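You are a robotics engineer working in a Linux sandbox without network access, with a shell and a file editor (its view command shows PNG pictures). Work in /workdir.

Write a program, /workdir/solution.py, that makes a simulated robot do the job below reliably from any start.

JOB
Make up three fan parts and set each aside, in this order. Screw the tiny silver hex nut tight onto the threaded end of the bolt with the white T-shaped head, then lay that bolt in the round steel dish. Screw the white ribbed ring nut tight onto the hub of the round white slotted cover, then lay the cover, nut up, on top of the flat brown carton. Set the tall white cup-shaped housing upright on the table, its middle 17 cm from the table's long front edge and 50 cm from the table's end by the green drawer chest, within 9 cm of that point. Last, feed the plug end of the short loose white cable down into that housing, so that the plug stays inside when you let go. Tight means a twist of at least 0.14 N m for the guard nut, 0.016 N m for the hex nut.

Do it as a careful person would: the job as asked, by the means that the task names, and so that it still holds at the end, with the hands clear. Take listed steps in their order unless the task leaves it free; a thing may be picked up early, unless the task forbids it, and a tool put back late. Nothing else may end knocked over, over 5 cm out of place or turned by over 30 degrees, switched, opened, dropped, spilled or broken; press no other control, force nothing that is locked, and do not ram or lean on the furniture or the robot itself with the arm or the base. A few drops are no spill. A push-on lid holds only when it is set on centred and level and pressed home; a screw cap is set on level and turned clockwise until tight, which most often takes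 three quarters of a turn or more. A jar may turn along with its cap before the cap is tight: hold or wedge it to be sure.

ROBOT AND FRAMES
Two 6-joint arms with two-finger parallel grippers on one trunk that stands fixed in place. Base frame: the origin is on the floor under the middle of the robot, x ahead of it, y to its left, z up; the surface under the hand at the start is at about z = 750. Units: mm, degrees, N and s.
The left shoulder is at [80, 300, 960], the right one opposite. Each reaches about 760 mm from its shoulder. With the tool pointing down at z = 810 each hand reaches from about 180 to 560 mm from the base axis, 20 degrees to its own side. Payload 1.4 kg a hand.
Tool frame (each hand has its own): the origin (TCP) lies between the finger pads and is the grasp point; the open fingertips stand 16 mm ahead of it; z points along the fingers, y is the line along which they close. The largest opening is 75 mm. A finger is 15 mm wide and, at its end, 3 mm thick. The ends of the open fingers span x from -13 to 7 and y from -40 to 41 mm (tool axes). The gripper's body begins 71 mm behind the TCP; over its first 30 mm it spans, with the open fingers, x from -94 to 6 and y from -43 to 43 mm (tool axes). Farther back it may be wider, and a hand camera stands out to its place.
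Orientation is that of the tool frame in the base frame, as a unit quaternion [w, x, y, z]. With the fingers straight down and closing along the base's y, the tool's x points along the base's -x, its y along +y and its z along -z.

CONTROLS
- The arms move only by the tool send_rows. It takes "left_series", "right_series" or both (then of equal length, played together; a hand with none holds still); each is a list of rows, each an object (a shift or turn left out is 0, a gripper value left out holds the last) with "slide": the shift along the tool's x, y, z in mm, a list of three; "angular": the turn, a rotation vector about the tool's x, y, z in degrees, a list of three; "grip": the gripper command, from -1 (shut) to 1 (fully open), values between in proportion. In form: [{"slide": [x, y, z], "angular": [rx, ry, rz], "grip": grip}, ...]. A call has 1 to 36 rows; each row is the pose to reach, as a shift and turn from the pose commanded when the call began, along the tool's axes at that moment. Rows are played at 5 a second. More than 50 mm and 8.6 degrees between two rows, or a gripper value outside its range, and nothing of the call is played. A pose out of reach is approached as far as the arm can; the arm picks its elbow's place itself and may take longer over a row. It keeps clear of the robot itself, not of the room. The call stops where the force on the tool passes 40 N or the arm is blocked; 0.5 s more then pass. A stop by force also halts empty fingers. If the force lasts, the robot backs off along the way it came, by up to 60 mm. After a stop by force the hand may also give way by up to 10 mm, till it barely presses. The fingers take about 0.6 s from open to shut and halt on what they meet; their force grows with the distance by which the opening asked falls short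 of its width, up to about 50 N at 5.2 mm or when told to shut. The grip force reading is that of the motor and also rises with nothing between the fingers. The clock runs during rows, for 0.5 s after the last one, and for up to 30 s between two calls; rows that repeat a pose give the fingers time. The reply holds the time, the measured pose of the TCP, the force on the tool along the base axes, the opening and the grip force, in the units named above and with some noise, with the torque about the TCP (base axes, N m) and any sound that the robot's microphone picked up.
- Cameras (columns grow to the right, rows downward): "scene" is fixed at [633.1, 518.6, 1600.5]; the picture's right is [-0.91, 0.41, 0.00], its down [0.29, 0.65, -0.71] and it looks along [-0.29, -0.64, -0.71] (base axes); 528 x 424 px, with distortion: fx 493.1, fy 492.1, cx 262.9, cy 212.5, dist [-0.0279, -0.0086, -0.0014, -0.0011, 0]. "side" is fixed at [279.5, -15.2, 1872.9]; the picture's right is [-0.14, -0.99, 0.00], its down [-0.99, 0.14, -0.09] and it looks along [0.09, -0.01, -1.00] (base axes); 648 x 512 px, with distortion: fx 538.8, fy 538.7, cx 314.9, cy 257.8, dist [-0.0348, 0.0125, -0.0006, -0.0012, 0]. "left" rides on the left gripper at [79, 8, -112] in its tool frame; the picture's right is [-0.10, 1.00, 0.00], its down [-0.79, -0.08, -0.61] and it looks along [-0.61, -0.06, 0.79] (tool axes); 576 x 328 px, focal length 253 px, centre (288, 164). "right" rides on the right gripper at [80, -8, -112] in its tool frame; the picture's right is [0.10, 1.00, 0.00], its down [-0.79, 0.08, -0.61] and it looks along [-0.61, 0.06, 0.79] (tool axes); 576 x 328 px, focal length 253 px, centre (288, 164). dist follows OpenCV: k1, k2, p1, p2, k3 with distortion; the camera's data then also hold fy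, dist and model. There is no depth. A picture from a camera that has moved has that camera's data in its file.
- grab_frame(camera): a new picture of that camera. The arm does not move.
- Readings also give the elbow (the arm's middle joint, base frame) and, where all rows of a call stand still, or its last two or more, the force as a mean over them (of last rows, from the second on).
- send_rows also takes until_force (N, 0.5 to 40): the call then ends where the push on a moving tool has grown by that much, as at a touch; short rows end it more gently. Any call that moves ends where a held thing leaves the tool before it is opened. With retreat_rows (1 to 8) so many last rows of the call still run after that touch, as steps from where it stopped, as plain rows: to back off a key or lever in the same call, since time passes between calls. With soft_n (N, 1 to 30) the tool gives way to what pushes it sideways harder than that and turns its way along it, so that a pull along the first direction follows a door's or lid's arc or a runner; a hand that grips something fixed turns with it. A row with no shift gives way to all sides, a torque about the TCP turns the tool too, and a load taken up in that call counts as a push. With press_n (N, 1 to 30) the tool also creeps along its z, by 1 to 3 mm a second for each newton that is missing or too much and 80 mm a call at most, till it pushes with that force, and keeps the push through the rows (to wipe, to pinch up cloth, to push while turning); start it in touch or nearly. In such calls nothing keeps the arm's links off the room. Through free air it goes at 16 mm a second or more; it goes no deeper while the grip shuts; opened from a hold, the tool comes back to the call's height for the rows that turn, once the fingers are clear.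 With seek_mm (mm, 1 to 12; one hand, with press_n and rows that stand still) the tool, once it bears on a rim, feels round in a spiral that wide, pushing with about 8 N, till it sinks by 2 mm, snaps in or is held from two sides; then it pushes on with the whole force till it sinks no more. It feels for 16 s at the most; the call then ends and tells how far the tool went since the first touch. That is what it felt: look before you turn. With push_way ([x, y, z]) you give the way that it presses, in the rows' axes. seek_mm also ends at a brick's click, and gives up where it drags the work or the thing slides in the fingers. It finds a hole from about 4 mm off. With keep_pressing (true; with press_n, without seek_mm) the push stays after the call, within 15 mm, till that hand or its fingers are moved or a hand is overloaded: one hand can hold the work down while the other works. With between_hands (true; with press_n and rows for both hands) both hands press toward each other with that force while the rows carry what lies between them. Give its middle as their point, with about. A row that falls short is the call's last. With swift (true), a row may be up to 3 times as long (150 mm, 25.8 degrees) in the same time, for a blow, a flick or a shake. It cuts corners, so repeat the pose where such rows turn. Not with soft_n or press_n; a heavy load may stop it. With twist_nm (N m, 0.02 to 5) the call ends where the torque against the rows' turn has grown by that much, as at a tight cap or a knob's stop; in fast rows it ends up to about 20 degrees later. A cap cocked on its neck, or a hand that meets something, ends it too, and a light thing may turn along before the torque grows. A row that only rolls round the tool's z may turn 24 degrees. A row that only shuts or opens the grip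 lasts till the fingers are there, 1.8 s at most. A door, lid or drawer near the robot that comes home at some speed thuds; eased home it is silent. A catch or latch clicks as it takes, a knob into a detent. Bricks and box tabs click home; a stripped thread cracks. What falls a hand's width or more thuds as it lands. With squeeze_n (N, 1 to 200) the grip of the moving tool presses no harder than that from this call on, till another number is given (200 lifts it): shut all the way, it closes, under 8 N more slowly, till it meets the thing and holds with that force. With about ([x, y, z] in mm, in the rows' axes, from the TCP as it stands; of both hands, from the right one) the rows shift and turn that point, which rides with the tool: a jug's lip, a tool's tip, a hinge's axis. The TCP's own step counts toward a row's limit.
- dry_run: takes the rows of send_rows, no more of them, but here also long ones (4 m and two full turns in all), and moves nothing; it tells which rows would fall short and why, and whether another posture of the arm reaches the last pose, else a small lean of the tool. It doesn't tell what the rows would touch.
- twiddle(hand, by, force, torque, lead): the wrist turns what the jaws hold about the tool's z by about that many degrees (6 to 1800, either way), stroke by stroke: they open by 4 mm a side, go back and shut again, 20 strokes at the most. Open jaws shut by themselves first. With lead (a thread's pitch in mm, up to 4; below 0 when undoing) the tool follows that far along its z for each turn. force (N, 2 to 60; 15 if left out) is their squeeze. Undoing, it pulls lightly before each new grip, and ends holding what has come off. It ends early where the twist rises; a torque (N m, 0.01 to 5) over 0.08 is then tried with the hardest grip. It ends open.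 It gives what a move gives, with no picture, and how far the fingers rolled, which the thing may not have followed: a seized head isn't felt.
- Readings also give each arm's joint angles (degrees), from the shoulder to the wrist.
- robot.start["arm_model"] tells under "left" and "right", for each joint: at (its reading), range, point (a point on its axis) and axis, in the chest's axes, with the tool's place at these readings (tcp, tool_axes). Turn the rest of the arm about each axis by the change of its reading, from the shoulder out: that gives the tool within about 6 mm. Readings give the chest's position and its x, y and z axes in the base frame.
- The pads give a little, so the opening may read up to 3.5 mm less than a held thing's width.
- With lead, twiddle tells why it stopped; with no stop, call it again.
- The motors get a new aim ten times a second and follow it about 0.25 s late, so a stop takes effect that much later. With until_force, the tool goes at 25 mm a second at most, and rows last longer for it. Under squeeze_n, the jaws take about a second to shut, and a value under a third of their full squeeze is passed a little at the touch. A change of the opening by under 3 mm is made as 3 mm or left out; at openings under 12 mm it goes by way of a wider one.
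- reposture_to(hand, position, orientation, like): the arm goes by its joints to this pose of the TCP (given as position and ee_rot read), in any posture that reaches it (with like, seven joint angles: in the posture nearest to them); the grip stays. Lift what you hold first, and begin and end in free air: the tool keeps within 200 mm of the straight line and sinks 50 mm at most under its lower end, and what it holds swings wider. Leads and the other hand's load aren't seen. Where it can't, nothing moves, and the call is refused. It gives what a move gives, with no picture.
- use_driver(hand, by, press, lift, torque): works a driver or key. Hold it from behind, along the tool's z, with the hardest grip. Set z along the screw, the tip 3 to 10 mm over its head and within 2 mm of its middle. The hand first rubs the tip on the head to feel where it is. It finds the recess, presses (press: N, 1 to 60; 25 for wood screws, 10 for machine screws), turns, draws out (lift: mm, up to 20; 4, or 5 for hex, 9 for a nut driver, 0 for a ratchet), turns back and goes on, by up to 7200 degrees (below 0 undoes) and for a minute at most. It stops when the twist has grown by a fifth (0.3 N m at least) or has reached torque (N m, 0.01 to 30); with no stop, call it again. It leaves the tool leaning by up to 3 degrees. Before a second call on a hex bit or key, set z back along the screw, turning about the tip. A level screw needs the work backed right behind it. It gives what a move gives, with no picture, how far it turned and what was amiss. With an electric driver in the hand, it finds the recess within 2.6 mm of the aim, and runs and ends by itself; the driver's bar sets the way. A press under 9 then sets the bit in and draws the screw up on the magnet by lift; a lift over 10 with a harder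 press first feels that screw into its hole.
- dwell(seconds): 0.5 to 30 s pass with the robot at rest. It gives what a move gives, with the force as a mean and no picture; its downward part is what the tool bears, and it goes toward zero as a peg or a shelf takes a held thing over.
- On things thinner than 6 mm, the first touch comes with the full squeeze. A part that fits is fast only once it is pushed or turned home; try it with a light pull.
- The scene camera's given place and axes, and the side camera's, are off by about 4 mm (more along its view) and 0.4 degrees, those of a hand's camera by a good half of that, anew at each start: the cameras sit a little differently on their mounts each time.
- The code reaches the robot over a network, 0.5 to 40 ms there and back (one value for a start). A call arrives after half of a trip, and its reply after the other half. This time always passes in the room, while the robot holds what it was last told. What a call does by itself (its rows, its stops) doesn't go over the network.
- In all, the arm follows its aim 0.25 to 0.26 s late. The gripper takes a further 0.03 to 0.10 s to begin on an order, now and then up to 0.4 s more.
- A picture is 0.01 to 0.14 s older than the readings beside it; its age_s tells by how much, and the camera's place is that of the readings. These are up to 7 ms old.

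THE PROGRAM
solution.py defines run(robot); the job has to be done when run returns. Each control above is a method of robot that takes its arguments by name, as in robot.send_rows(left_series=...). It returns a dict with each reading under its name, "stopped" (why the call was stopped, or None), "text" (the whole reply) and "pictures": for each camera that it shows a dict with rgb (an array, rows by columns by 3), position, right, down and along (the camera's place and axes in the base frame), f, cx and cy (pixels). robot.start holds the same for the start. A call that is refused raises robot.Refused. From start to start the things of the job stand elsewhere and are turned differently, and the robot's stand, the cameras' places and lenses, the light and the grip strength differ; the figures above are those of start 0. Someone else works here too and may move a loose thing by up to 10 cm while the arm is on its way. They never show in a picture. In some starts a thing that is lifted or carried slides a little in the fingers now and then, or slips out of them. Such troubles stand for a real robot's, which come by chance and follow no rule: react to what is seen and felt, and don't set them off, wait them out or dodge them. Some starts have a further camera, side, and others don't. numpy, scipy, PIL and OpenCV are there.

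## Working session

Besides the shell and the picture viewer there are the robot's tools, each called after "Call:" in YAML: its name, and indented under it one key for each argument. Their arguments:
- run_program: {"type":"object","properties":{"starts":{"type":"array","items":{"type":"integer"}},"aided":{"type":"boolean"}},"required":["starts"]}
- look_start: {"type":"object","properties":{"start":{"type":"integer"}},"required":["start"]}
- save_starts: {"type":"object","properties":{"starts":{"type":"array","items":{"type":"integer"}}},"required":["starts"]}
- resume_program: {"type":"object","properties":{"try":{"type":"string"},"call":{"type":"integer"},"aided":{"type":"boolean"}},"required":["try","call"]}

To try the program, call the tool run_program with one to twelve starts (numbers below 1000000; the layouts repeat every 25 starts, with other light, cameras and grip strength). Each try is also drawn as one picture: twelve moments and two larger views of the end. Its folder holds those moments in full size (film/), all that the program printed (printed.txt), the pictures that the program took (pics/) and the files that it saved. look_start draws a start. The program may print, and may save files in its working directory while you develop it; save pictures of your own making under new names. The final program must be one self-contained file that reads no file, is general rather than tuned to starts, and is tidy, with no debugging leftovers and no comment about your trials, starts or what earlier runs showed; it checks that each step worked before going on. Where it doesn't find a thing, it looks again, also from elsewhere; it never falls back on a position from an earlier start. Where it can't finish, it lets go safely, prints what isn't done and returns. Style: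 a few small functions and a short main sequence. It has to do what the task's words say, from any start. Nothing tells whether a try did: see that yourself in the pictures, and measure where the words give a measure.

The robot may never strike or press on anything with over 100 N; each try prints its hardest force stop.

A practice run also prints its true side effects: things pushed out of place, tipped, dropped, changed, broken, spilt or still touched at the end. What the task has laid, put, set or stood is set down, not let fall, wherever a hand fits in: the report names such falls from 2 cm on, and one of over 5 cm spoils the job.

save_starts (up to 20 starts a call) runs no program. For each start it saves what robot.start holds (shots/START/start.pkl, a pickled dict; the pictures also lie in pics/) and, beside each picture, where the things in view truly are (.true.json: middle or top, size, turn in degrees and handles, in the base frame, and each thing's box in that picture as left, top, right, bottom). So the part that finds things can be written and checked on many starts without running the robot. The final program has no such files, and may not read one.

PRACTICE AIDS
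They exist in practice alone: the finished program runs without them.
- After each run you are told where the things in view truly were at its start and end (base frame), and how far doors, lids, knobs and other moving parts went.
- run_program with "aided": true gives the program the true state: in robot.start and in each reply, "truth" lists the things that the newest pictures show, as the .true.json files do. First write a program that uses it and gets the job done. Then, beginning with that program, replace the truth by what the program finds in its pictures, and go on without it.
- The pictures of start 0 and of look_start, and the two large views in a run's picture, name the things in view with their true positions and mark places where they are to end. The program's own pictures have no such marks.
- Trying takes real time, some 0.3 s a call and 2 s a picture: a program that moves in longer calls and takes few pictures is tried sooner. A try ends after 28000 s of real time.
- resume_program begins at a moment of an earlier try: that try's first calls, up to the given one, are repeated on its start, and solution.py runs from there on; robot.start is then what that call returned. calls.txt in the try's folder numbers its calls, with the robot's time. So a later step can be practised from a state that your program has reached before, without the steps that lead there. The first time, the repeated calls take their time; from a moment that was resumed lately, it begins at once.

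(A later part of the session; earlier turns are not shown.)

```bash
cd /workdir/dev; cat move.py
```

```text
# ---------------------------------------------------------------- the bench and the things on it

# x, y (for the left arm), z, yaw, lean ahead, lean aside
SURVEY = [(300, 300, 965, 0, 0, 0), (250, 330, 965, -85, 0, 0), (330, 130, 965, -90, 0, 10), (260, 110, 965, -10, 0, 0),
          (340, 160, 965, 60, 0, -10), (430, 140, 965, 10, 15, -15), (420, 330, 965, -80, 0, 20), (200, 150, 965, -40, 0, 10),
          (280, 200, 920, -25, 0, 35), (250, 130, 920, -40, 0, -35), (400, 60, 965, -120, 0, 50), (400, 60, 965, 45, 0, -50),
          (220, 100, 955, -60, -15, 0), (400, 200, 1040, -15, 25, 0)]
SEARCH_ORDER = [CARTON, HOUSING, COVER, DISH, RING_NUT, BOLT, HEX_NUT, CABLE]
BEAM = (145, 450, 855)  # how far it reaches ahead, aside and up
CLUTTER_TOP = TABLE + 80


def park(arm):
    rest = pose([230, arm.side * 420, 965], downward(arm.side * 30))
    if norm(gap(rest, arm.tool)) > 25:
        arm.travel(rest)


def survey_views(arm, stations, picture):
    views = []
    for x, y, z, yaw, ahead, aside in stations:
        frame = pose([x, arm.side * y, z], downward(arm.side * yaw, ahead, arm.side * aside))
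        if arm.solve(frame) is not None:
            arm.travel(frame)
            views.append(picture(arm))
    park(arm)
    return views


class Bench:
    """The two arms, the table's edges, and the places where the things were last seen."""

    def __init__(self, robot):
        self.robot, self.places, self.front, self.end = robot, {}, 0, None
        self.cable = self.clutter = np.zeros((0, 3))  # points of the cable, and of things that are no part of the job
        self.hex_turned = self.ring_turned = None  # degrees since the thread caught
        self.arms = self.left, self.right = Arm(self, "left"), Arm(self, "right")

    def survey(self):
        for arm in self.arms:
            arm.glide(shifted(arm.tool, 80 * UP))
            arm.travel(pose([480, arm.side * 300, 1000], downward(0, 60)))
            sight_fingers(arm)
            park(arm)
        views = survey_views(self.right, SURVEY, View) + survey_views(self.left, SURVEY, View)
        self.grain = calibrate(self.arms, views)
        self.front, self.end = table_corner(views)
        log('edges', self.front, self.end)  #DEV
        self.clutter = covered_points(views, self.front)
        for kind in SEARCH_ORDER:
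            self.notice(kind, views, *WORK_AREA)

    def room(self, points):
        """How far points are from the table, the things on it and the beam that carries the arms."""
        distances = [points[:, 2] - TABLE, norm(np.maximum(abs(points) - BEAM, 0), axis=1),
                     np.hypot(nearest(points, self.clutter), np.maximum(points[:, 2] - CLUTTER_TOP, 0))]
        for kind, place in self.places.items():
            above = points[:, 2] - (kind.bulk[3] + place[2, 3] - kind.height)
            distances.append(np.hypot(beside(kind, place, points), np.maximum(above, 0)))
        return np.min(distances, 0)

    def spots(self, kind, wish, margin=20):
        """Free places on the table for a thing, the nearest to a wished one first."""
        points = level_grid(wish[:2], 240, 20, kind.height).reshape(-1, 3)
        room = [beside(other, place, points) for other, place in self.places.items() if other is not kind]
        room += [points[:, 0] - self.front, nearest(points, self.cable), nearest(points, self.clutter)]
        points = points[np.min(room, 0) > kind.bulk[2] + margin]
        return points[np.argsort(norm(points[:, :2] - wish[:2], axis=1))]

    def search(self, arm, kind, area=WORK_AREA):
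        """Look for a thing all over this arm's half of the table."""
        park(arm.other)
        return self.notice(kind, survey_views(arm, SURVEY[:8] + SURVEY[-1:], located_view), *area)

    def place_of(self, kind):
        """Where a thing was last seen; if it is lost, the free arms search for it."""
        if kind not in self.places and not any(self.search(arm, kind) for arm in (self.right, self.left) if not arm.load):
            raise Trouble(f"the {kind.name} is not to be found")
        return self.places[kind]

    def notice(self, kind, views, centre, half=125):
        """Note where the views show a thing: not where a bigger one stands, and rather where it was than elsewhere."""
        def doubt(points):
            taken = [beside(other, self.places[other], points) < 8 for other in SEARCH_ORDER[:min(SEARCH_ORDER.index(kind), 3)]
                     if other in self.places]
            moved = norm(points[:, :2] - self.places[kind][:2, 3], axis=1) > 12 * kind.step if kind in self.places else 0
            return sum(taken, np.zeros(len(points))) + 0.12 * moved
        if kind is CABLE:
            self.cable = trace_cable(views, centre, half, self.front)
            place = pose(self.cable.mean(0)) if len(self.cable) else None
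        else:
            place = find(kind, views, centre, half, doubt)
        if place is not None:
            self.places[kind] = place
            self.clutter = self.clutter[beside(kind, place, self.clutter) > (0 if kind is CABLE else 70)]
        return place is not None


def beside(kind, place, points):
    """How far points are from a thing, seen from above."""
    (x, y, _), (length, width, radius, _) = abs(apply(inverse(place), points)).T, kind.bulk
    return np.maximum(np.hypot(np.maximum(x - length, 0), np.maximum(y - width, 0)) - radius, 0)


def nearest(points, others):
    return cdist(points[:, :2], others[:, :2]).min(1, initial=999)


def first_clear(arm, frames, heights=(0,), whole=False, least=6, margin=1.0):
    """The first of these poses which the arm can take, at each height above it, without touching anything."""
    for frame in frames:
        postures = (arm.solve(shifted(frame, height * UP), margin=margin) for height in heights)
        if all(angles is not None and arm.clearance(angles, whole) > least and not arm.meets_body(angles) for angles in postures):
            return frame
    return None


def look_from(arm, point, swerve=0, distance=150):
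    """A picture taken with the fingers pointing at a place."""
    frames = (pose(point, downward(arm.outward(pose(point)) + swerve, lean)) @ pose([np.interp(lean, [20, 40], [0.27, -0.07]) * back, 0, -back])
              for lean in range(-10, 71, 10) for back in (distance, distance + 60))
    frame = first_clear(arm, frames, whole=True, least=22)
    if frame is None:
        return []
    arm.travel(frame)
    return [located_view(arm)]


def look_at(arm, kind):
    """Look where a thing is now: from one side, from more sides, and at last all over the table."""
    bench, views = arm.bench, []
    point = bench.place_of(kind)[:3, 3]
    for swerve in (0, 45, -45):
        views += look_from(arm, point, swerve, 260 if kind in (CARTON, CABLE) else 150)
        if views and bench.notice(kind, views, point):
            return bench.places[kind]
    del bench.places[kind]
    return bench.place_of(kind)


# ---------------------------------------------------------------- picking up and setting down

# height of the pads, opening before, least and most opening when held, step between the yaws that suit
Grip = namedtuple("Grip", "height opening least most step")
GRIPS = {BOLT: Grip(758, 52, 28, 36, 180), HEX_NUT: Grip(752, 26, 8, 12.5, 60), RING_NUT: Grip(759, 70, 38, 52, 22.5),
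         COVER: Grip(779, 72, 20, 52, 15), HOUSING: Grip(878, 44, 1.0, 12, 10), CABLE: Grip(753, 32, 0.4, 14, 180)}
PAD = np.array([2.5, 0, 10])
HOVER = 60
Load = namedtuple("Load", "kind held grasp bulk")


def grasps(arm, kind, place, lean):
    """Tool poses that grip a thing, the handiest first."""
    grip, yaw, outward = GRIPS[kind], bearing(place[:3, 0]), arm.outward(place)
    yaws = wrapped(np.arange(0, 360, grip.step) + yaw + 30 * (kind is HEX_NUT) - outward) + outward
    for way in sorted(yaws, key=lambda way: abs(way - outward))[:7]:
        point = np.r_[place[:2, 3], grip.height + place[2, 3] - kind.height]
        if kind is not HOUSING:
            yield pose(point, downward(way, lean)) @ pose(-PAD)
        for side in (90, -90) if kind is HOUSING else ():
            if 55 < abs(wrapped(way + side - yaw)) < 130:  # plain wall, away from the bulge and the notch
                yield pose(point + 58 * heading(way + side), downward(way, lean)) @ pose(-PAD)


def releases(arm, place, grasp, target):
    """Tool poses that set a thing, gripped so, down at a point."""
    for swerve in (0, 25, -25, 50, -50, 80, -80, 105, -105):
        spin = arm.outward(pose(target)) + swerve - bearing(-grasp[:3, 0])
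        yield pose(target, turn([0, 0, spin])) @ pose(-place[:3, 3]) @ grasp


def upright_grasp(arm, kind, place):
    """A grasp with the fingers straight down; a bolt's shank points away from the camera."""
    frames = (frame for frame in grasps(arm, kind, place, 0) if kind is not BOLT or frame[:3, 0] @ place[:3, 0] < 0)
    return first_clear(arm, frames, (HOVER, -8))


def land(arm, grasp, tolerance):
    """Come down onto a grasp; where the joints' friction leaves the hand beside it, do so again with an offset."""
    offset = -1.5 * heading(arm.outward(grasp))
    arm.glide(shifted(grasp, 15 * UP), 15)
    for _ in range(3):
        arm.settle(shifted(grasp, offset + 7 * UP), tolerance / 2, 2)
        arm.glide(shifted(grasp, offset - 5 * UP), 3)
        miss = gap(grasp, arm.tool)[:3]
        log('landed', miss)  #DEV
        if norm(miss[:2]) < tolerance:
            break
        offset = offset + miss * [0.7, 0.7, 0]


def hover(arm, frame, opening):
    """Go above a pose; an empty hand that leans stays back a little, so that its camera sees the place."""
    above = shifted(frame, HOVER * UP)
    back = None if arm.load else first_clear(arm, [shifted(above, -HOVER * frame[:3, 2] * [1, 1, 0])])
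    arm.travel(above if back is None else back, opening)


def approach(bench, kind, plan):
    """Hover over the pose that the plan gives for a thing's place, till a close look confirms that place.

    The plan returns an arm, a pose and whatever else; so does this, with the pose corrected."""
    for _ in range(6):
        before = bench.place_of(kind)
        arm, frame, *rest = plan(before)
        park(arm.other)
        hover(arm, frame, None if arm.load else 75)
        if not bench.notice(kind, [located_view(arm)], before[:3, 3]):
            look_at(arm, kind)
            continue
        place = bench.places[kind]
        spin = wrapped(bearing(place[:3, 0]) - bearing(before[:3, 0])) if kind is BOLT else 0
        if norm(place[:3, 3] - before[:3, 3]) < 10 and abs(spin) < 12:
            return arm, pose(place[:3, 3], turn([0, 0, spin])) @ pose(-before[:3, 3]) @ frame, *rest
        if kind is HOUSING:
            look_at(arm, kind)
    raise Trouble(f"the {kind.name} does not keep its place")


def pick_up(arm, kind, grasp):
    """Grip a thing, which the fingers centre between them, and lift it."""
    grip, place = GRIPS[kind], arm.bench.places[kind]
    arm.grip(grip.opening)
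    land(arm, grasp, 2.5 if kind is HEX_NUT else 4)
    arm.grip(0, squeeze_n=200)
    log('holding', kind.name, arm.opening)  #DEV
    if not grip.least < arm.opening < grip.most:
        raise Trouble(f"the fingers missed the {kind.name}")
    held = inverse(arm.tool) @ place
    held[1, 3] *= kind is HOUSING
    outline = [np.r_[(place[:3, 3] + kind.bulk[2] * heading(way))[:2], z] for way in range(0, 360, 30) for z in (TABLE, kind.bulk[3])]
    arm.load = Load(kind, held, arm.tool, np.c_[apply(inverse(arm.tool), outline), np.zeros(len(outline))])
    del arm.bench.places[kind]
    arm.glide(shifted(grasp, HOVER * UP), 12)


def seen_in_hand(arm, kind, views):
    """Where pictures show the middle of a thing that was picked up with the fingers straight down, in the tool's axes."""
    grasp = pose(arm.load.grasp[:3, 3], downward(0))
    for view in views:
        view.camera, view.clear = grasp @ arm.mount, np.ones_like(view.clear)
    place = find(kind, views, (grasp @ arm.load.held)[:3, 3], 14 * kind.step)
    if place is None:
        raise Trouble(f"the {kind.name} is not to be seen between the fingers")
    return apply(inverse(grasp), place[:3, 3]) * [1, 0, 1]


def lay_down(arm, release):
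    """From above, lower what the hand holds until it rests, let go and lift the hand clear."""
    kind, rest = arm.load.kind, release @ arm.load.held
    arm.glide(shifted(release, 14 * UP), 12)
    arm.glide(shifted(release, -8 * UP), 3)
    log('set down', kind.name, gap(release, arm.tool), arm.force)  #DEV
    arm.glide(shifted(release, -2 * UP))
    arm.bench.places[kind], arm.load = pose(rest[:3, 3], turn([0, 0, bearing(rest[:3, 0])])), None
    arm.grip(min(arm.opening + 20, 75))
    arm.glide(shifted(release, HOVER * UP), 12)


def set_down(arm, release):
    arm.travel(shifted(release, HOVER * UP))
    lay_down(arm, release)


def find_release(arm, place, grasp, targets, suits):
    frames = (frame for target in targets for frame in releases(arm, place, grasp, target))
    return first_clear(arm, (frame for frame in frames if suits(frame @ inverse(grasp) @ place)), (HOVER, -8))


def put_aside(arm, wish=None):
    """Set what the hand holds down on a free spot, by default near where it came from."""
    if arm.load:
        kind, held, grasp, _ = arm.load
        spots = arm.bench.spots(kind, grasp[:3, 3] if wish is None else wish)[:60:4]
        release = find_release(arm, grasp @ held, grasp, spots, lambda place: True)
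        set_down(arm, grasp if release is None else release)


def move(bench, kind, targets, suits=lambda place: True):
    """Take a thing to one of the targets, with either hand, as upright as the reach allows."""
    def plan(place):
        arms = sorted((arm for arm in bench.arms if not arm.load), key=lambda arm: norm(place[:3, 3] - arm.points[0]))
        for lean, arm in product(range(0, 56 if kind is HOUSING else 36, 11), arms):
            grasp = first_clear(arm, grasps(arm, kind, place, lean), (HOVER, -8))
            release = None if grasp is None else find_release(arm, place, grasp, targets, suits)
            if release is not None:
                return arm, grasp, release
        raise Unreachable(f"no arm can move the {kind.name} there")
    arm, grasp, release = approach(bench, kind, plan)
    pick_up(arm, kind, grasp)
    set_down(arm, shifted(release, (arm.load.grasp - grasp)[2, 3] * UP))
    return arm


def bring_near(arm, kind, suits):
    """Move a thing to the nearest free spot at which it suits this arm."""
    bench, place = arm.bench, arm.bench.place_of(kind)
    wish = arm.points[0] + min(norm(place[:2, 3] - arm.points[0, :2]), 400) * heading(arm.outward(place))
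    handy = pose(axes=turn([0, 0, arm.outward(place)]))
    spots = (spot for spot in bench.spots(kind, wish) if suits(shifted(handy, spot)))
    move(bench, kind, list(islice(spots, 0, 12, 4)), suits)


def take(arm, kind):
    """Pick a thing up with the fingers straight down; bring it within reach first if need be."""
    def plan(place):
        grasp = upright_grasp(arm, kind, place)
        if grasp is None:
            raise Unreachable(f"the {kind.name} is out of the {arm.name} arm's reach")
        return arm, grasp
    try:
        _, grasp = approach(arm.bench, kind, plan)
    except Unreachable:
        bring_near(arm, kind, lambda place: upright_grasp(arm, kind, place) is not None)
        _, grasp = approach(arm.bench, kind, plan)
    pick_up(arm, kind, grasp)
```

```bash
cd /workdir/dev; cat job.py
```

```text
# ---------------------------------------------------------------- the hex nut and the bolt

SHANK = np.array([[36, 0, -8], [9, 0, -5.2]])  # its tip, and its root near the head, in the lying bolt's axes
NUT_PADS = np.array([2.5, 0, 11])              # where the nut's lower face is between the fingers while it is run down
FIRST_ROLL, LAST_ROLL = -80, 100


def axis_frame(arm, tip, root):
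    """A frame at the tip of a thread, z into it, turned so that the arm can roll far both ways."""
    z, x = (root - tip) / norm(root - tip), -heading(arm.outward(pose(tip)))
    y = np.cross(z, x) / norm(np.cross(z, x))
    return pose(tip, np.c_[np.cross(y, z), y, z])


def on_axis(axis, point, height, roll):
    """The tool pose that puts one of its points on a thread's axis, at a height above the tip."""
    return axis @ pose([0, 0, -height], turn([0, 0, roll])) @ pose(-np.asarray(point))


def can_roll(arm, axis, heights, least=12):
    frames = [on_axis(axis, NUT_PADS, height, roll) for height in heights for roll in range(FIRST_ROLL, LAST_ROLL + 1, 45)]
    return all(first_clear(arm, [frame], least=least) is not None for frame in frames)


def roll_about(arm, axis):
    return bearing(axis[:3, :3].T @ arm.aimed[:3, 0])


def roll_to(arm, axis, point, height, start, end, pace=8):
    rolls = np.linspace(start, end, int(abs(end - start) / pace) + 2)[1:]
    arm.play(arm.trace([on_axis(axis, point, height, roll) for roll in rolls]))


def present_bolt(bench):
    """Hold the bolt, shank up, where the right hand can work on it."""
    left, right = bench.arms
    for inward, y, z, lean in product((70, 40, 100, 0), (-120, -150, -180), (870, 890), (80, 72)):
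        point = np.array([bench.front + inward, y, z])
        frame = pose(point, downward(left.outward(pose(point)), lean))
        axis = axis_frame(right, *apply(frame @ left.load.held, SHANK))
        if first_clear(left, [frame], (0, -15), least=12) is not None and can_roll(right, axis, (40, -15)):
            log('station', point, lean)  #DEV
            left.travel(frame)
            return left.settle(frame, 5, 1)
    raise Trouble("there is no room to put the nut on")


def sight_shank(bench, point):
    """Find the shank's axis from several sides, and the views that it took."""
    left, right = bench.arms
    ends, views = apply(left.tool @ left.load.held, SHANK), []
    for roll in (100, 50, -50, 0):
        right.travel(on_axis(axis_frame(right, *ends), point, 32, roll))
        views.append(View(right))
    pixels = np.array([shank_pixels(view, ends) for view in views])
    tip, root = (crossing(views, pixels[:, end], [1, 1, 1, 4]) for end in (0, 1))
    log('shank', tip - ends[0], norm(tip - root), np.degrees((root - tip) / norm(root - tip) - (ends[1] - ends[0]) / 27.1), [v.pixels(tip) - p[0] for v, p in zip(views, pixels)])  #DEV
    if norm(tip - ends[0]) > 20 or not 20 < norm(tip - root) < 36:
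        raise Trouble("the bolt's shank is not where it should be")
    return inverse(left.tool) @ axis_frame(right, tip, root), views


def start_hex_nut(bench):
    """Set the nut on the shank, turn it back and then on, and pull to feel that it has caught."""
    left, right = bench.arms
    shank, views = sight_shank(bench, [2.5, 0, 16])
    nut = seen_in_hand(right, NUT_FACE, views) + [0, 0, 5]
    axis = left.tool @ shank
    def apart():
        return -apply(inverse(left.tool @ shank) @ right.tool, nut)[2]
    right.settle(on_axis(axis, nut, 7, 0), 1.0)
    log('nut', nut, right.load.held[:3, 3], apply(inverse(left.tool @ shank) @ right.tool, nut))  #DEV
    right.glide(on_axis(axis, nut, -9, 0), 2.5)
    log('pressed', apply(inverse(left.tool @ shank) @ right.tool, nut), tr('hex nut'), tr('wing bolt'))  #DEV
    roll_to(right, axis, nut, -9, 0, FIRST_ROLL)
    roll_to(right, axis, nut, -9, FIRST_ROLL, LAST_ROLL)
    pressed = apart()
    log('turned', apply(inverse(left.tool @ shank) @ right.tool, nut), tr('hex nut'), tr('wing bolt'))  #DEV
    right.glide(on_axis(axis, nut, 14, LAST_ROLL), 3)
    log('pulled', apply(inverse(left.tool @ shank) @ right.tool, nut), tr('hex nut'), tr('wing bolt'))  #DEV
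    if apart() - pressed > 5:
        right.glide(on_axis(axis, nut, 32, LAST_ROLL), 10)
        raise Trouble("the hex nut did not catch")
    right.glide(on_axis(axis, nut, -3, LAST_ROLL), 3)
    right.load, bench.hex_turned = None, 0
    return shank


def turn_hex_nut(bench, shank):
    """Give the nut half a turn. A tight nut stays behind, and its corners prise the fingers apart: returns if it did."""
    left, right = bench.arms
    right.grip(28)
    axis, height = left.tool @ shank, -1 - min(bench.hex_turned / 360, 6)
    roll = roll_about(right, axis)
    right.play(right.line(on_axis(axis, NUT_PADS, 20, roll), 12))
    roll_to(right, axis, NUT_PADS, 20, roll, FIRST_ROLL)
    right.settle(on_axis(axis, NUT_PADS, 12, FIRST_ROLL), 2, 2)
    if bench.hex_turned % 720 == 0: View(right)  #DEV
    lowered = right.line(on_axis(axis, NUT_PADS, height, FIRST_ROLL), 5)
    right.play(lowered + right.wiggle(lowered[-1], 0.8, 4))
    right.grip(0, squeeze_n=25)
    log('regrip', bench.hex_turned, right.opening, apply(inverse(left.tool @ shank) @ right.tool, NUT_PADS), tr('hex nut'), tr('wing bolt'))  #DEV
    if not 7.5 < right.opening < 13:
        raise Trouble("the fingers missed the hex nut on the bolt")
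    step, narrowest = 180 if bench.hex_turned < 1600 else 15, right.opening
    for roll in range(FIRST_ROLL, LAST_ROLL, step):
        roll_to(right, axis, NUT_PADS, height, roll, roll + step, 6)
        bench.hex_turned, narrowest = bench.hex_turned + step, min(narrowest, right.opening)
        if step < 180: log('    ', bench.hex_turned, right.opening, round(right.moment @ axis[:3, 2], 2), tr('hex nut'))  #DEV
        if step < 180 and right.opening > narrowest + 0.5:
            return True
    return False


def fit_hex_nut(bench):
    left, right = bench.arms
    take(left, BOLT)
    if bench.hex_turned is None:
        take(right, HEX_NUT)
    park(right)
    present_bolt(bench)
    shank = start_hex_nut(bench) if bench.hex_turned is None else sight_shank(bench, NUT_PADS)[0]
    for _ in range(20):
        if turn_hex_nut(bench, shank) and turn_hex_nut(bench, shank):
            back_off(right)
            log('done', tr('hex nut'), tr('wing bolt'))  #DEV
            return
    raise Trouble("the hex nut does not get tight")


def back_off(arm):
    """Open the fingers and draw the hand back."""
    arm.grip(min(arm.opening + 22, 75))
    here = arm.aimed
    ways = [here @ pose([0, 0, -50]), shifted(here, 50 * UP), here @ pose([0, 0, -25]), here]
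    arm.glide(next((frame for frame in ways if arm.solve(frame, arm.angles, 0.4) is not None), here), 12)


def bolt_in_dish(arm):
    """Look into the dish from where the hand is, or else from elsewhere."""
    bench, point = arm.bench, arm.bench.place_of(DISH)[:3, 3]
    for swerve in (None, 0, 30, -30):
        for view in [located_view(arm)] if swerve is None else look_from(arm, point, swerve):
            if bench.notice(DISH, [view], point) and contrast_in_dish(view, bench.places[DISH]) > 0.6:
                log('contrast', contrast_in_dish(view, bench.places[DISH]))  #DEV
                return True
    return False


def dish_release(arm, dish):
    """A pose that lays the bolt on the dish's floor: as upright as the reach allows, and rolled if the camera needs room."""
    def release(roll, lean, swerve):
        yaw = arm.outward(dish) + swerve
        axes = downward(yaw, lean) @ turn([0, 0, roll])
        middle = axes @ [-11, 0, 13] + (6 + lean / 5) * heading(yaw)
        lowest = min(axes[2] @ corner for corner in product((8, -5), (24, -24), (18,)))
        return pose(np.r_[(dish[:3, 3] - middle)[:2], TABLE + 9 - lowest], axes)
    for margin, rolls in ((1.0, [0]), (0.6, [0, 40, -40])):
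        frames = (release(*choice) for choice in product(rolls, range(10, 66, 5), (0, 20, -20)))
        frame = first_clear(arm, frames, (HOVER, -8), least=4, margin=margin)
        if frame is not None:
            return frame
    return None


def lay_bolt_in_dish(bench):
    def plan(dish, arms):
        for arm in arms:
            frame = dish_release(arm, dish)
            if frame is not None:
                return arm, frame
        raise Unreachable("the dish is out of reach")
    arm, _ = plan(bench.place_of(DISH), bench.arms)
    if not bench.left.load and bolt_in_dish(arm):
        return
    if not arm.load:
        park(arm)
        put_aside(arm.other, np.array([bench.front + 60, -60]))
        take(arm, BOLT)
    approach(bench, DISH, lambda dish: plan(dish, [arm]))
    lay_down(*plan(bench.places[DISH], [arm]))
    if not bolt_in_dish(arm):
        raise Trouble("the bolt is not to be seen in the dish")


# ---------------------------------------------------------------- the ring nut and the cover

def hub_axis(arm, cover):
    tip = np.r_[cover[:2, 3], 780]
    return axis_frame(arm, tip, tip - UP)


def workable(arm, cover, least):
    return can_roll(arm, hub_axis(arm, cover), (50, 0), least) and can_roll(arm, hub_axis(arm, cover), (-52,), -99)


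def over_hub(arm, point, roll):
    """Hover over the cover with a point of the tool on the hub's axis. Returns that axis."""
    def plan(cover):
        if not workable(arm, cover, 4):
            raise Unreachable("there is no room to turn the ring nut")
        return arm, on_axis(hub_axis(arm, cover), point, -12, roll)
    approach(arm.bench, COVER, plan)
    return hub_axis(arm, arm.bench.places[COVER])


def cover_below(view, axis):
    cover = find(COVER._replace(least=0.4), [view], axis[:3, 3], 30)
    if cover is None:
        raise Trouble("the cover is not under the hand")
    return cover


def start_ring_nut(bench):
    """Set the nut on the hub, give it half a turn, and lift it to see that the cover comes along."""
    arm, cover = bench.right, bench.places[COVER]
    nut = seen_in_hand(arm, RING_HOLE, [View(arm)]) + [0, 0, RING_NUT.height - TABLE]
    axis = over_hub(arm, nut, FIRST_ROLL)
    if norm(gap(cover, bench.places[COVER])) < 12:  # it was seen better before the nut hid it
        axis = hub_axis(arm, cover)
    axis = axis @ pose([2, 0, 0])  # the hand gives way outward as it presses
    def st(t): log(t, apply(inverse(axis) @ arm.tool, nut), arm.force, round(arm.moment[2], 2), tr('guard nut'), tr('front cover'))  #DEV
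    arm.settle(on_axis(axis, nut, 8, FIRST_ROLL), 1.2)
    st('above')  #DEV
    arm.settle(on_axis(axis, nut, -7, FIRST_ROLL), tries=1)
    st('on')  #DEV
    arm.glide(on_axis(axis, nut, -16, FIRST_ROLL), 4)
    roll_to(arm, axis, nut, -16, FIRST_ROLL, LAST_ROLL)
    st('turned')  #DEV
    arm.glide(on_axis(axis, nut, -5, LAST_ROLL), 6)
    resting = View(arm)
    arm.glide(on_axis(axis, nut, 22, LAST_ROLL), 6)
    lifted = View(arm)
    st('lifted')  #DEV
    lifted.camera = resting.camera
    if norm(gap(cover_below(resting, axis), cover_below(lifted, axis))) > 4:
        arm.glide(on_axis(axis, nut, 45, LAST_ROLL), 10)
        raise Trouble("the ring nut did not catch")
    arm.glide(on_axis(axis, nut, -10, LAST_ROLL), 4)
    arm.load, bench.ring_turned = None, 0


def press_down(arm, axis, height, force):
    """Push on the gripped nut with about this force. Returns the height that it took to aim at."""
    idle = arm.force[2]
    for depth in range(14, 50, 5):
        arm.glide(on_axis(axis, PAD, height - depth, FIRST_ROLL), 5)
        if arm.force[2] - idle > force:
            break
    return height - depth


def run_ring_nut_down(bench):
    """Turn the nut on by half turns, pressing so that the table holds the cover, until the twist is well over tight."""
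    arm = bench.right
    for _ in range(10):
        arm.grip(72)
        axis, height = hub_axis(arm, bench.places[COVER]), 4 - min(bench.ring_turned / 120, 5)
        roll_to(arm, axis, PAD, height + 4, LAST_ROLL, FIRST_ROLL - 8)
        roll_to(arm, axis, PAD, height + 4, FIRST_ROLL - 8, FIRST_ROLL)
        idle = arm.moment[2]
        bench.places[COVER] = cover_below(View(arm), axis)
        axis = hub_axis(arm, bench.places[COVER])
        arm.settle(on_axis(axis, PAD, height, FIRST_ROLL), tries=1)
        arm.grip(0, squeeze_n=200)
        log('regrip', bench.ring_turned, arm.opening, idle, apply(inverse(axis) @ arm.tool, PAD), tr('guard nut'), tr('front cover'))  #DEV
        if not 38 < arm.opening < 52:
            raise Trouble("the fingers missed the ring nut on the hub")
        pressed, twists = press_down(arm, axis, height, 11 if bench.ring_turned < 500 else 18), [0]
        for roll in range(FIRST_ROLL, LAST_ROLL, 30):
            roll_to(arm, axis, PAD, pressed, roll, roll + 30)
            bench.ring_turned += 30
            twists.append(arm.moment[2] - idle)
            log('   ', bench.ring_turned, round(twists[-1], 2), pressed, arm.force, tr('guard nut'), tr('front cover'))  #DEV
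            if bench.ring_turned > 640 and min(twists[-2:]) > 0.2:
                return arm.glide(on_axis(axis, PAD, height, roll + 30), 8)
        arm.glide(on_axis(axis, PAD, height, LAST_ROLL), 8)
    raise Trouble("the ring nut does not get tight")


def fit_ring_nut(bench):
    arm = bench.right
    park(bench.left)
    look_at(arm, HOUSING)
    if not workable(arm, look_at(arm, COVER), 14):
        bring_near(arm, COVER, lambda cover: workable(arm, cover, 25))
        look_at(arm, COVER)
    if bench.ring_turned is None:
        take(arm, RING_NUT)
        start_ring_nut(bench)
    else:
        arm.glide(on_axis(over_hub(arm, PAD, LAST_ROLL), PAD, 8, LAST_ROLL), 10)
    run_ring_nut_down(bench)
    back_off(arm)


def lay_cover_on_carton(bench):
    park(bench.right)
    carton = look_at(bench.left, CARTON)
    targets = [apply(carton, [x, 0, COVER.height - TABLE]) for x in (0, -30, 30, -55, 55)]
    try:
        arm = move(bench, COVER, targets)
    except Unreachable:
        move(bench, COVER, bench.spots(COVER, np.array([bench.front + 90, 0]))[:12:4])
        arm = move(bench, COVER, targets)
    views = look_from(arm, bench.places[COVER][:3, 3])
    cover = find(COVER._replace(height=targets[0][2]), views, targets[0], 120)
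    if cover is None or beside(CARTON, carton, cover[None, :3, 3] + [[0, 30, 0], [0, -30, 0]]).max() > 0:
        bench.places[COVER][2, 3] = COVER.height
        raise Trouble("the cover is not on the carton")


# ---------------------------------------------------------------- the housing and the cable

def stand_housing(bench):
    goal = np.array([bench.front + 170, bench.end - 500])
    park(bench.left)
    if norm(look_at(bench.right, HOUSING)[:2, 3] - goal) > 72:
        spots = [spot for spot in bench.spots(HOUSING, goal, 8) if norm(spot[:2] - goal) < 56]
        arm = move(bench, HOUSING, spots[::3] or [np.r_[goal, HOUSING.height]])
        if norm(look_at(arm, HOUSING)[:2, 3] - goal) > 72:
            raise Trouble("the housing does not stand at its place")


PLUG_DROP = 155  # about how far the plug's tip hangs below fingers that hold the cable's other end


def cable_grasps(arm, picks):
    """Poses that grip the cable at one of these points of it, each with the cable's own pose there."""
    points = arm.bench.cable
    for pick, about, lean in product(picks, (180, 0), (0, 12, 24)):
        yaw = bearing(points[min(pick + 2, len(points) - 1)] - points[max(pick - 2, 0)])
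        place = pose(points[pick], turn([0, 0, yaw]))
        grasp = pose(points[pick], downward(yaw + about, lean)) @ pose(-PAD)
        fingers = apply(grasp, [[0, 0, 0], [0, 0, -42], [-40, 0, -42]]) * [1, 1, 0] + (TABLE + 55) * UP
        if arm.bench.room(fingers).min() > 48 and first_clear(arm, [grasp], (HOVER, -8)) is not None:
            yield grasp, place


def grip_cable(arm, grasp, place):
    hover(arm, grasp, GRIPS[CABLE].opening)
    grid = apply(place, level_grid((0, 0), (20, 34), 1, 0))
    across = slender(*located_view(arm).sample(grid, CABLE.layer), 19, 0.35)[:, 14:27].mean(1)
    log('cable there', np.nonzero(across > 0.5)[0] - 34)  #DEV
    if across.max() < 0.5:
        raise Trouble("the cable is no longer where it was")
    aside = place[:3, 1] * min(np.nonzero(across > 0.5)[0] - 34, key=abs)
    grasp, place = shifted(grasp, aside), shifted(place, aside)
    land(arm, grasp, 4)
    arm.grip(0, squeeze_n=200)
    log('holding cable', arm.opening)  #DEV
    if not GRIPS[CABLE].least < arm.opening < GRIPS[CABLE].most:
        raise Trouble("the fingers missed the cable")
    arm.load = Load(CABLE, inverse(arm.tool) @ place, arm.tool, np.zeros((1, 4)))
    del arm.bench.places[CABLE]
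    arm.bench.cable = np.zeros((0, 3))
    arm.glide(shifted(grasp, HOVER * UP), 12)


def lay_cable_out(arm):
    """Draw the cable, by its plug end, onto the open table."""
    middle = np.array([arm.bench.front + 135, arm.bench.end - 790, CABLE.height])
    for grasp, place in cable_grasps(arm, range(3, min(len(arm.bench.cable), 19), 3)):
        frames = (pose(middle - 80 * heading(way), turn([0, 0, way])) @ inverse(place) @ grasp for way in (90, -90, 60, -60, 0))
        release = first_clear(arm, frames, (HOVER, -8))
        if release is not None:
            grip_cable(arm, grasp, place)
            set_down(arm, release)
            arm.bench.places[CABLE] = pose(middle)
            return
    raise Unreachable("the cable is out of reach")


def take_cable(arm):
    """Grip the cable near its bare end."""
    for _ in range(3):
        look_at(arm, CABLE)
        count = len(arm.bench.cable)
        for grasp, place in cable_grasps(arm, [count - 6] if count > CABLE_POINTS else []):
            return grip_cable(arm, grasp, place)
        lay_cable_out(arm)
    raise Trouble("the cable's end is not to be reached")


def dangling(arm, point, lean, roll):
    """The hand's pose at a point, rolled so that its camera sees what hangs from the fingers."""
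    return pose(point, downward(arm.outward(pose(point)), lean) @ turn([0, 0, roll]))


def below_hand(arm, frame):
    """About where the plug's tip hangs: the stiff cable leaves the fingers sideways and then bends down."""
    return frame[:3, 3] - 50 * (frame @ arm.load.held)[:3, 0] * [1, 1, 0] + 8 * heading(arm.outward(frame)) - PLUG_DROP * UP


def against(arm, backdrop, height, lean, roll):
    """The hand's pose at which its camera sees the plug in front of this point of the table."""
    frame = dangling(arm, np.r_[backdrop, height], lean, roll)
    camera = (frame @ arm.mount)[:3, 3]
    behind = meet_level(pose(camera), below_hand(arm, frame) - camera)
    return dangling(arm, np.r_[2 * backdrop - behind[:2], height], lean, roll)


def hanging_plug(arm, views):
    """Where the plug's tip hangs, in the tool's axes. The cable is what stays white while the table passes behind it."""
    masks = []
    for view in views:
        tool = view.camera @ inverse(arm.mount)
        grid = apply(pose(below_hand(arm, tool), turn([0, 0, arm.outward(tool)])), level_grid((0, 0), 45, 1, 0))
        masks.append(cv2.dilate(slender(*view.sample(grid, CABLE.layer), 27), np.ones((9, 9))))
    count, labels, sizes, _ = cv2.connectedComponentsWithStats(np.uint8(np.median(masks, 0)))
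    if count < 2 or sizes[1:, cv2.CC_STAT_AREA].max() < 150:
        raise Trouble("the plug is not to be seen below the hand")
    points = grid[labels == 1 + sizes[1:, cv2.CC_STAT_AREA].argmax()]
    remote = norm(view.pixels(points) - view.pixels(tool[:3, 3]), axis=1)
    tip = points[remote > remote.max() - 8].mean(0)
    log('plug tip', len(points), tip, tip - below_hand(arm, tool), tool[:3, 3], tr('cable plug'))  #DEV
    return apply(inverse(tool), tip)


def steady_view(arm, frame):
    arm.travel(frame)
    arm.grip(0)
    return View(arm)


def lower_cable(arm, above, top):
    """Lower the plug into the housing, then the fingers to its mouth, and let go."""
    lows = (pose(np.r_[(3 * top + above[:3, 3])[:2] / 4, z], above[:3, :3]) for z in range(885, 940, 10))
    low = first_clear(arm, lows)
    if low is None:
        raise Unreachable("the fingers don't get down to the housing")
    arm.glide(shifted(above, -110 * UP), 6)
    arm.glide(low, 6)
    log('low', arm.tool[:3, 3], arm.opening, tr('cable plug'))  #DEV
    if arm.opening < GRIPS[CABLE].least:
        raise Trouble("the cable has slipped from the fingers")
    arm.grip(30)
    arm.load = None
    arm.glide(shifted(low, 130 * UP), 10)


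def feed_cable(bench):
    """Let the cable hang from its bare end, see where the plug is, and lower that to the housing's floor."""
    arm = bench.right
    stand_housing(bench)
    take_cable(arm)
    top, roll = np.r_[bench.places[HOUSING][:2, 3], HOUSING.bulk[3] + PLUG_DROP + 35], np.copysign(90, arm.angles[5])
    farthest = top + 40 * heading(arm.outward(pose(top)))
    lean = next((lean for lean in range(28, 66, 6) if arm.solve(dangling(arm, farthest, lean, roll)) is not None), 66)
    backdrops = np.array([bench.front, bench.end]) + [(150, -790), (110, -740), (160, -690)]
    tip = hanging_plug(arm, [steady_view(arm, against(arm, backdrop, top[2], lean, roll)) for backdrop in backdrops])
    axes = dangling(arm, top, lean, roll)[:3, :3]
    offset = axes @ tip * [1, 1, 0]
    view = steady_view(arm, pose(top - offset, axes))
    log('over', lean, top, tr('cable plug'), tr('motor cowl'))  #DEV
    if bench.notice(HOUSING, [view], top) and norm(bench.places[HOUSING][:2, 3] - top[:2]) > 20:
        raise Trouble("the housing is no longer where it was")
    lower_cable(arm, pose(top - offset, axes), top)
    stand_housing(bench)
    if bench.search(arm, CABLE, (top, 130)):
        raise Trouble("the cable lies beside the housing")
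    log('end', tr('cable plug'), tr('motor cowl'))  #DEV


# ---------------------------------------------------------------- the job

def recover(bench):
    """After a mishap: note where a dropped thing may lie, set down what is still held and draw the hands back."""
    for arm in (bench.right, bench.left):
        if arm.load and arm.opening < GRIPS[arm.load.kind].least:
            kind, arm.load = arm.load.kind, None
            bench.places[kind] = pose(np.r_[arm.tool[:2, 3], kind.height])
        if not arm.load:
            back_off(arm)
    for arm in sorted((bench.right, bench.left), key=lambda arm: arm.load is not None):
        put_aside(arm)
        park(arm)


def attempt(bench, step, tries=6):
    for _ in range(tries):
        try:
            step(bench)
            return True
        except (Trouble, bench.robot.Refused) as trouble:
            print(f"{step.__name__}: {trouble}")
            log('TROUBLE', step.__name__, trouble)  #DEV
        for _ in range(3):
            try:
                recover(bench)
                break
            except (Trouble, bench.robot.Refused) as trouble:
                print(f"recover: {trouble}")
                log('TROUBLE recover', trouble)  #DEV
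    return False


STEPS = {fit_hex_nut: "screw the hex nut onto the bolt", lay_bolt_in_dish: "lay the bolt in the dish",
         fit_ring_nut: "screw the ring nut onto the cover", lay_cover_on_carton: "lay the cover on the carton",
         stand_housing: "stand the housing at its place", feed_cable: "feed the plug into the housing"}


def run(robot):
    bench = Bench(robot)
    left_to_do = dict(STEPS)
    if attempt(bench, Bench.survey, 2):
        for step in STEPS:
            if not attempt(bench, step):
                break
            del left_to_do[step]
    print("Not done: " + "; ".join(left_to_do.values()) if left_to_do else "The job is done.")
```

```bash
cd /workdir/dev; cat wrap.py build.py lint.py ed.py
```

```text
# ---- development wrapper: record / replay
import pickle, os, time, zlib, sys
np.set_printoptions(precision=2, suppress=True, linewidth=170)
class Rec:
    def __init__(s, robot, replay=None, upto=0):
        s.robot=robot; s.calls=[]; s.old=None; s.upto=upto; s.n=0
        s.Refused=getattr(robot,'Refused',Exception)
        if replay:
            s.start,s.old=pickle.load(open(replay,'rb'))
        else: s.start=robot.start
        s.last=s.start; s.truth={}
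    def __getattr__(s,name):
        def call(**kw):
            if s.old is not None and s.n<s.upto:
                n,k,d=s.old[s.n]
                assert n==name,('replay diverged',s.n,n,name)
            else:
                if s.robot is None: raise SystemExit('end of replay')
                d=getattr(s.robot,name)(**kw)
            s.n+=1; s.calls.append((name,kw,d))
            if 'time' in d: s.last=d
            for t in d.get('truth',[]) or []: s.truth[t['name']]=t
            return d
        return call
    def save(s): pickle.dump((s.start,s.calls),open('rec.pkl','wb'))
OUT=None; REC=None
def log(*a):
    print(f'[{REC.n} {REC.last["time"]:.0f}s]',*a,file=OUT,flush=True)
def tr(name):
    t=REC.truth.get(name)
    return None if t is None else (t.get('centre',t.get('top')),t.get('yaw'),t.get('tilt'))
COVERS=[[343.0, -184.0], [359.0, -120.0], [346.0, -174.0], [350.0, -72.0], [351.0, -208.0], [401.0, -139.0], [485.0, -273.0], [327.0, -238.0], [439.0, -122.0], [410.0, -181.0], [313.0, -215.0], [388.0, -142.0], [482.0, -225.0], [361.0, -186.0], [390.0, -73.0], [439.0, -209.0], [387.0, -105.0], [289.0, -118.0], [356.0, -192.0], [408.0, -130.0], [407.0, -111.0], [479.0, -155.0], [280.0, -222.0], [381.0, -221.0], [315.0, -144.0]]
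def layout():
    c=[t['centre'][:2] for t in REC.start['truth'] if t['name']=='front cover'][0];return int(norm(np.subtract(COVERS,c),axis=1).argmin())
_main=run
def run(robot):
    global OUT,REC
    OUT=open('out.txt','w') if robot is not None else sys.stdout
    REC=Rec(robot,*REPLAY)
    try: _main(REC)
    except Exception:
        import traceback;log(traceback.format_exc()[-1500:])
    finally:
        if robot is not None: REC.save()
import sys
# build.py part1,part2 [run upto]
parts=sys.argv[1].split(',')
rep=(f'/workdir/runs/{sys.argv[2]}/rec.pkl',int(sys.argv[3])) if len(sys.argv)>2 else ()
src='\n\n'.join(open(f'/workdir/dev/{p}.py').read() for p in parts)+f'\nREPLAY={rep!r}\n'+open('/workdir/dev/wrap.py').read()
open('/workdir/solution.py','w').write(src)
"undefined names in solution.py"
import symtable,builtins,sys
src=open('/workdir/solution.py').read();top=symtable.symtable(src,'s','exec')
defined={s.get_name() for s in top.get_symbols() if s.is_assigned() or s.is_imported() or s.is_namespace()}|set(dir(builtins));used=set()
def walk(t):
    for s in t.get_symbols():
        if s.is_referenced() and (s.is_global() or t is top):
            used.add(s.get_name())
            if s.get_name() not in defined:print('undefined',s.get_name(),'in',t.get_name())
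        if t is not top and t.get_type()=='function' and s.is_local() and not s.is_referenced() and not s.is_parameter() and s.get_name()!='_' and not any(s.get_name() in [f for f in c.get_frees()] for c in t.get_children() if c.get_type()=='function'):print('unused local',s.get_name(),'in',t.get_name())
    for c in t.get_children():walk(c)
walk(top);print('unused:',sorted(defined-used-set(dir(builtins))))
def sub(f,a,b,n=1):
    s=open(f).read();assert s.count(a)>=1,(f,a);assert n==0 or s.count(a)==n,(f,a,s.count(a));open(f,'w').write(s.replace(a,b))
def cut(f,start,end,new):
    s=open(f).read();i=s.index(start);j=s.index(end,i) if end else len(s);open(f,'w').write(s[:i]+new+s[j:])
```

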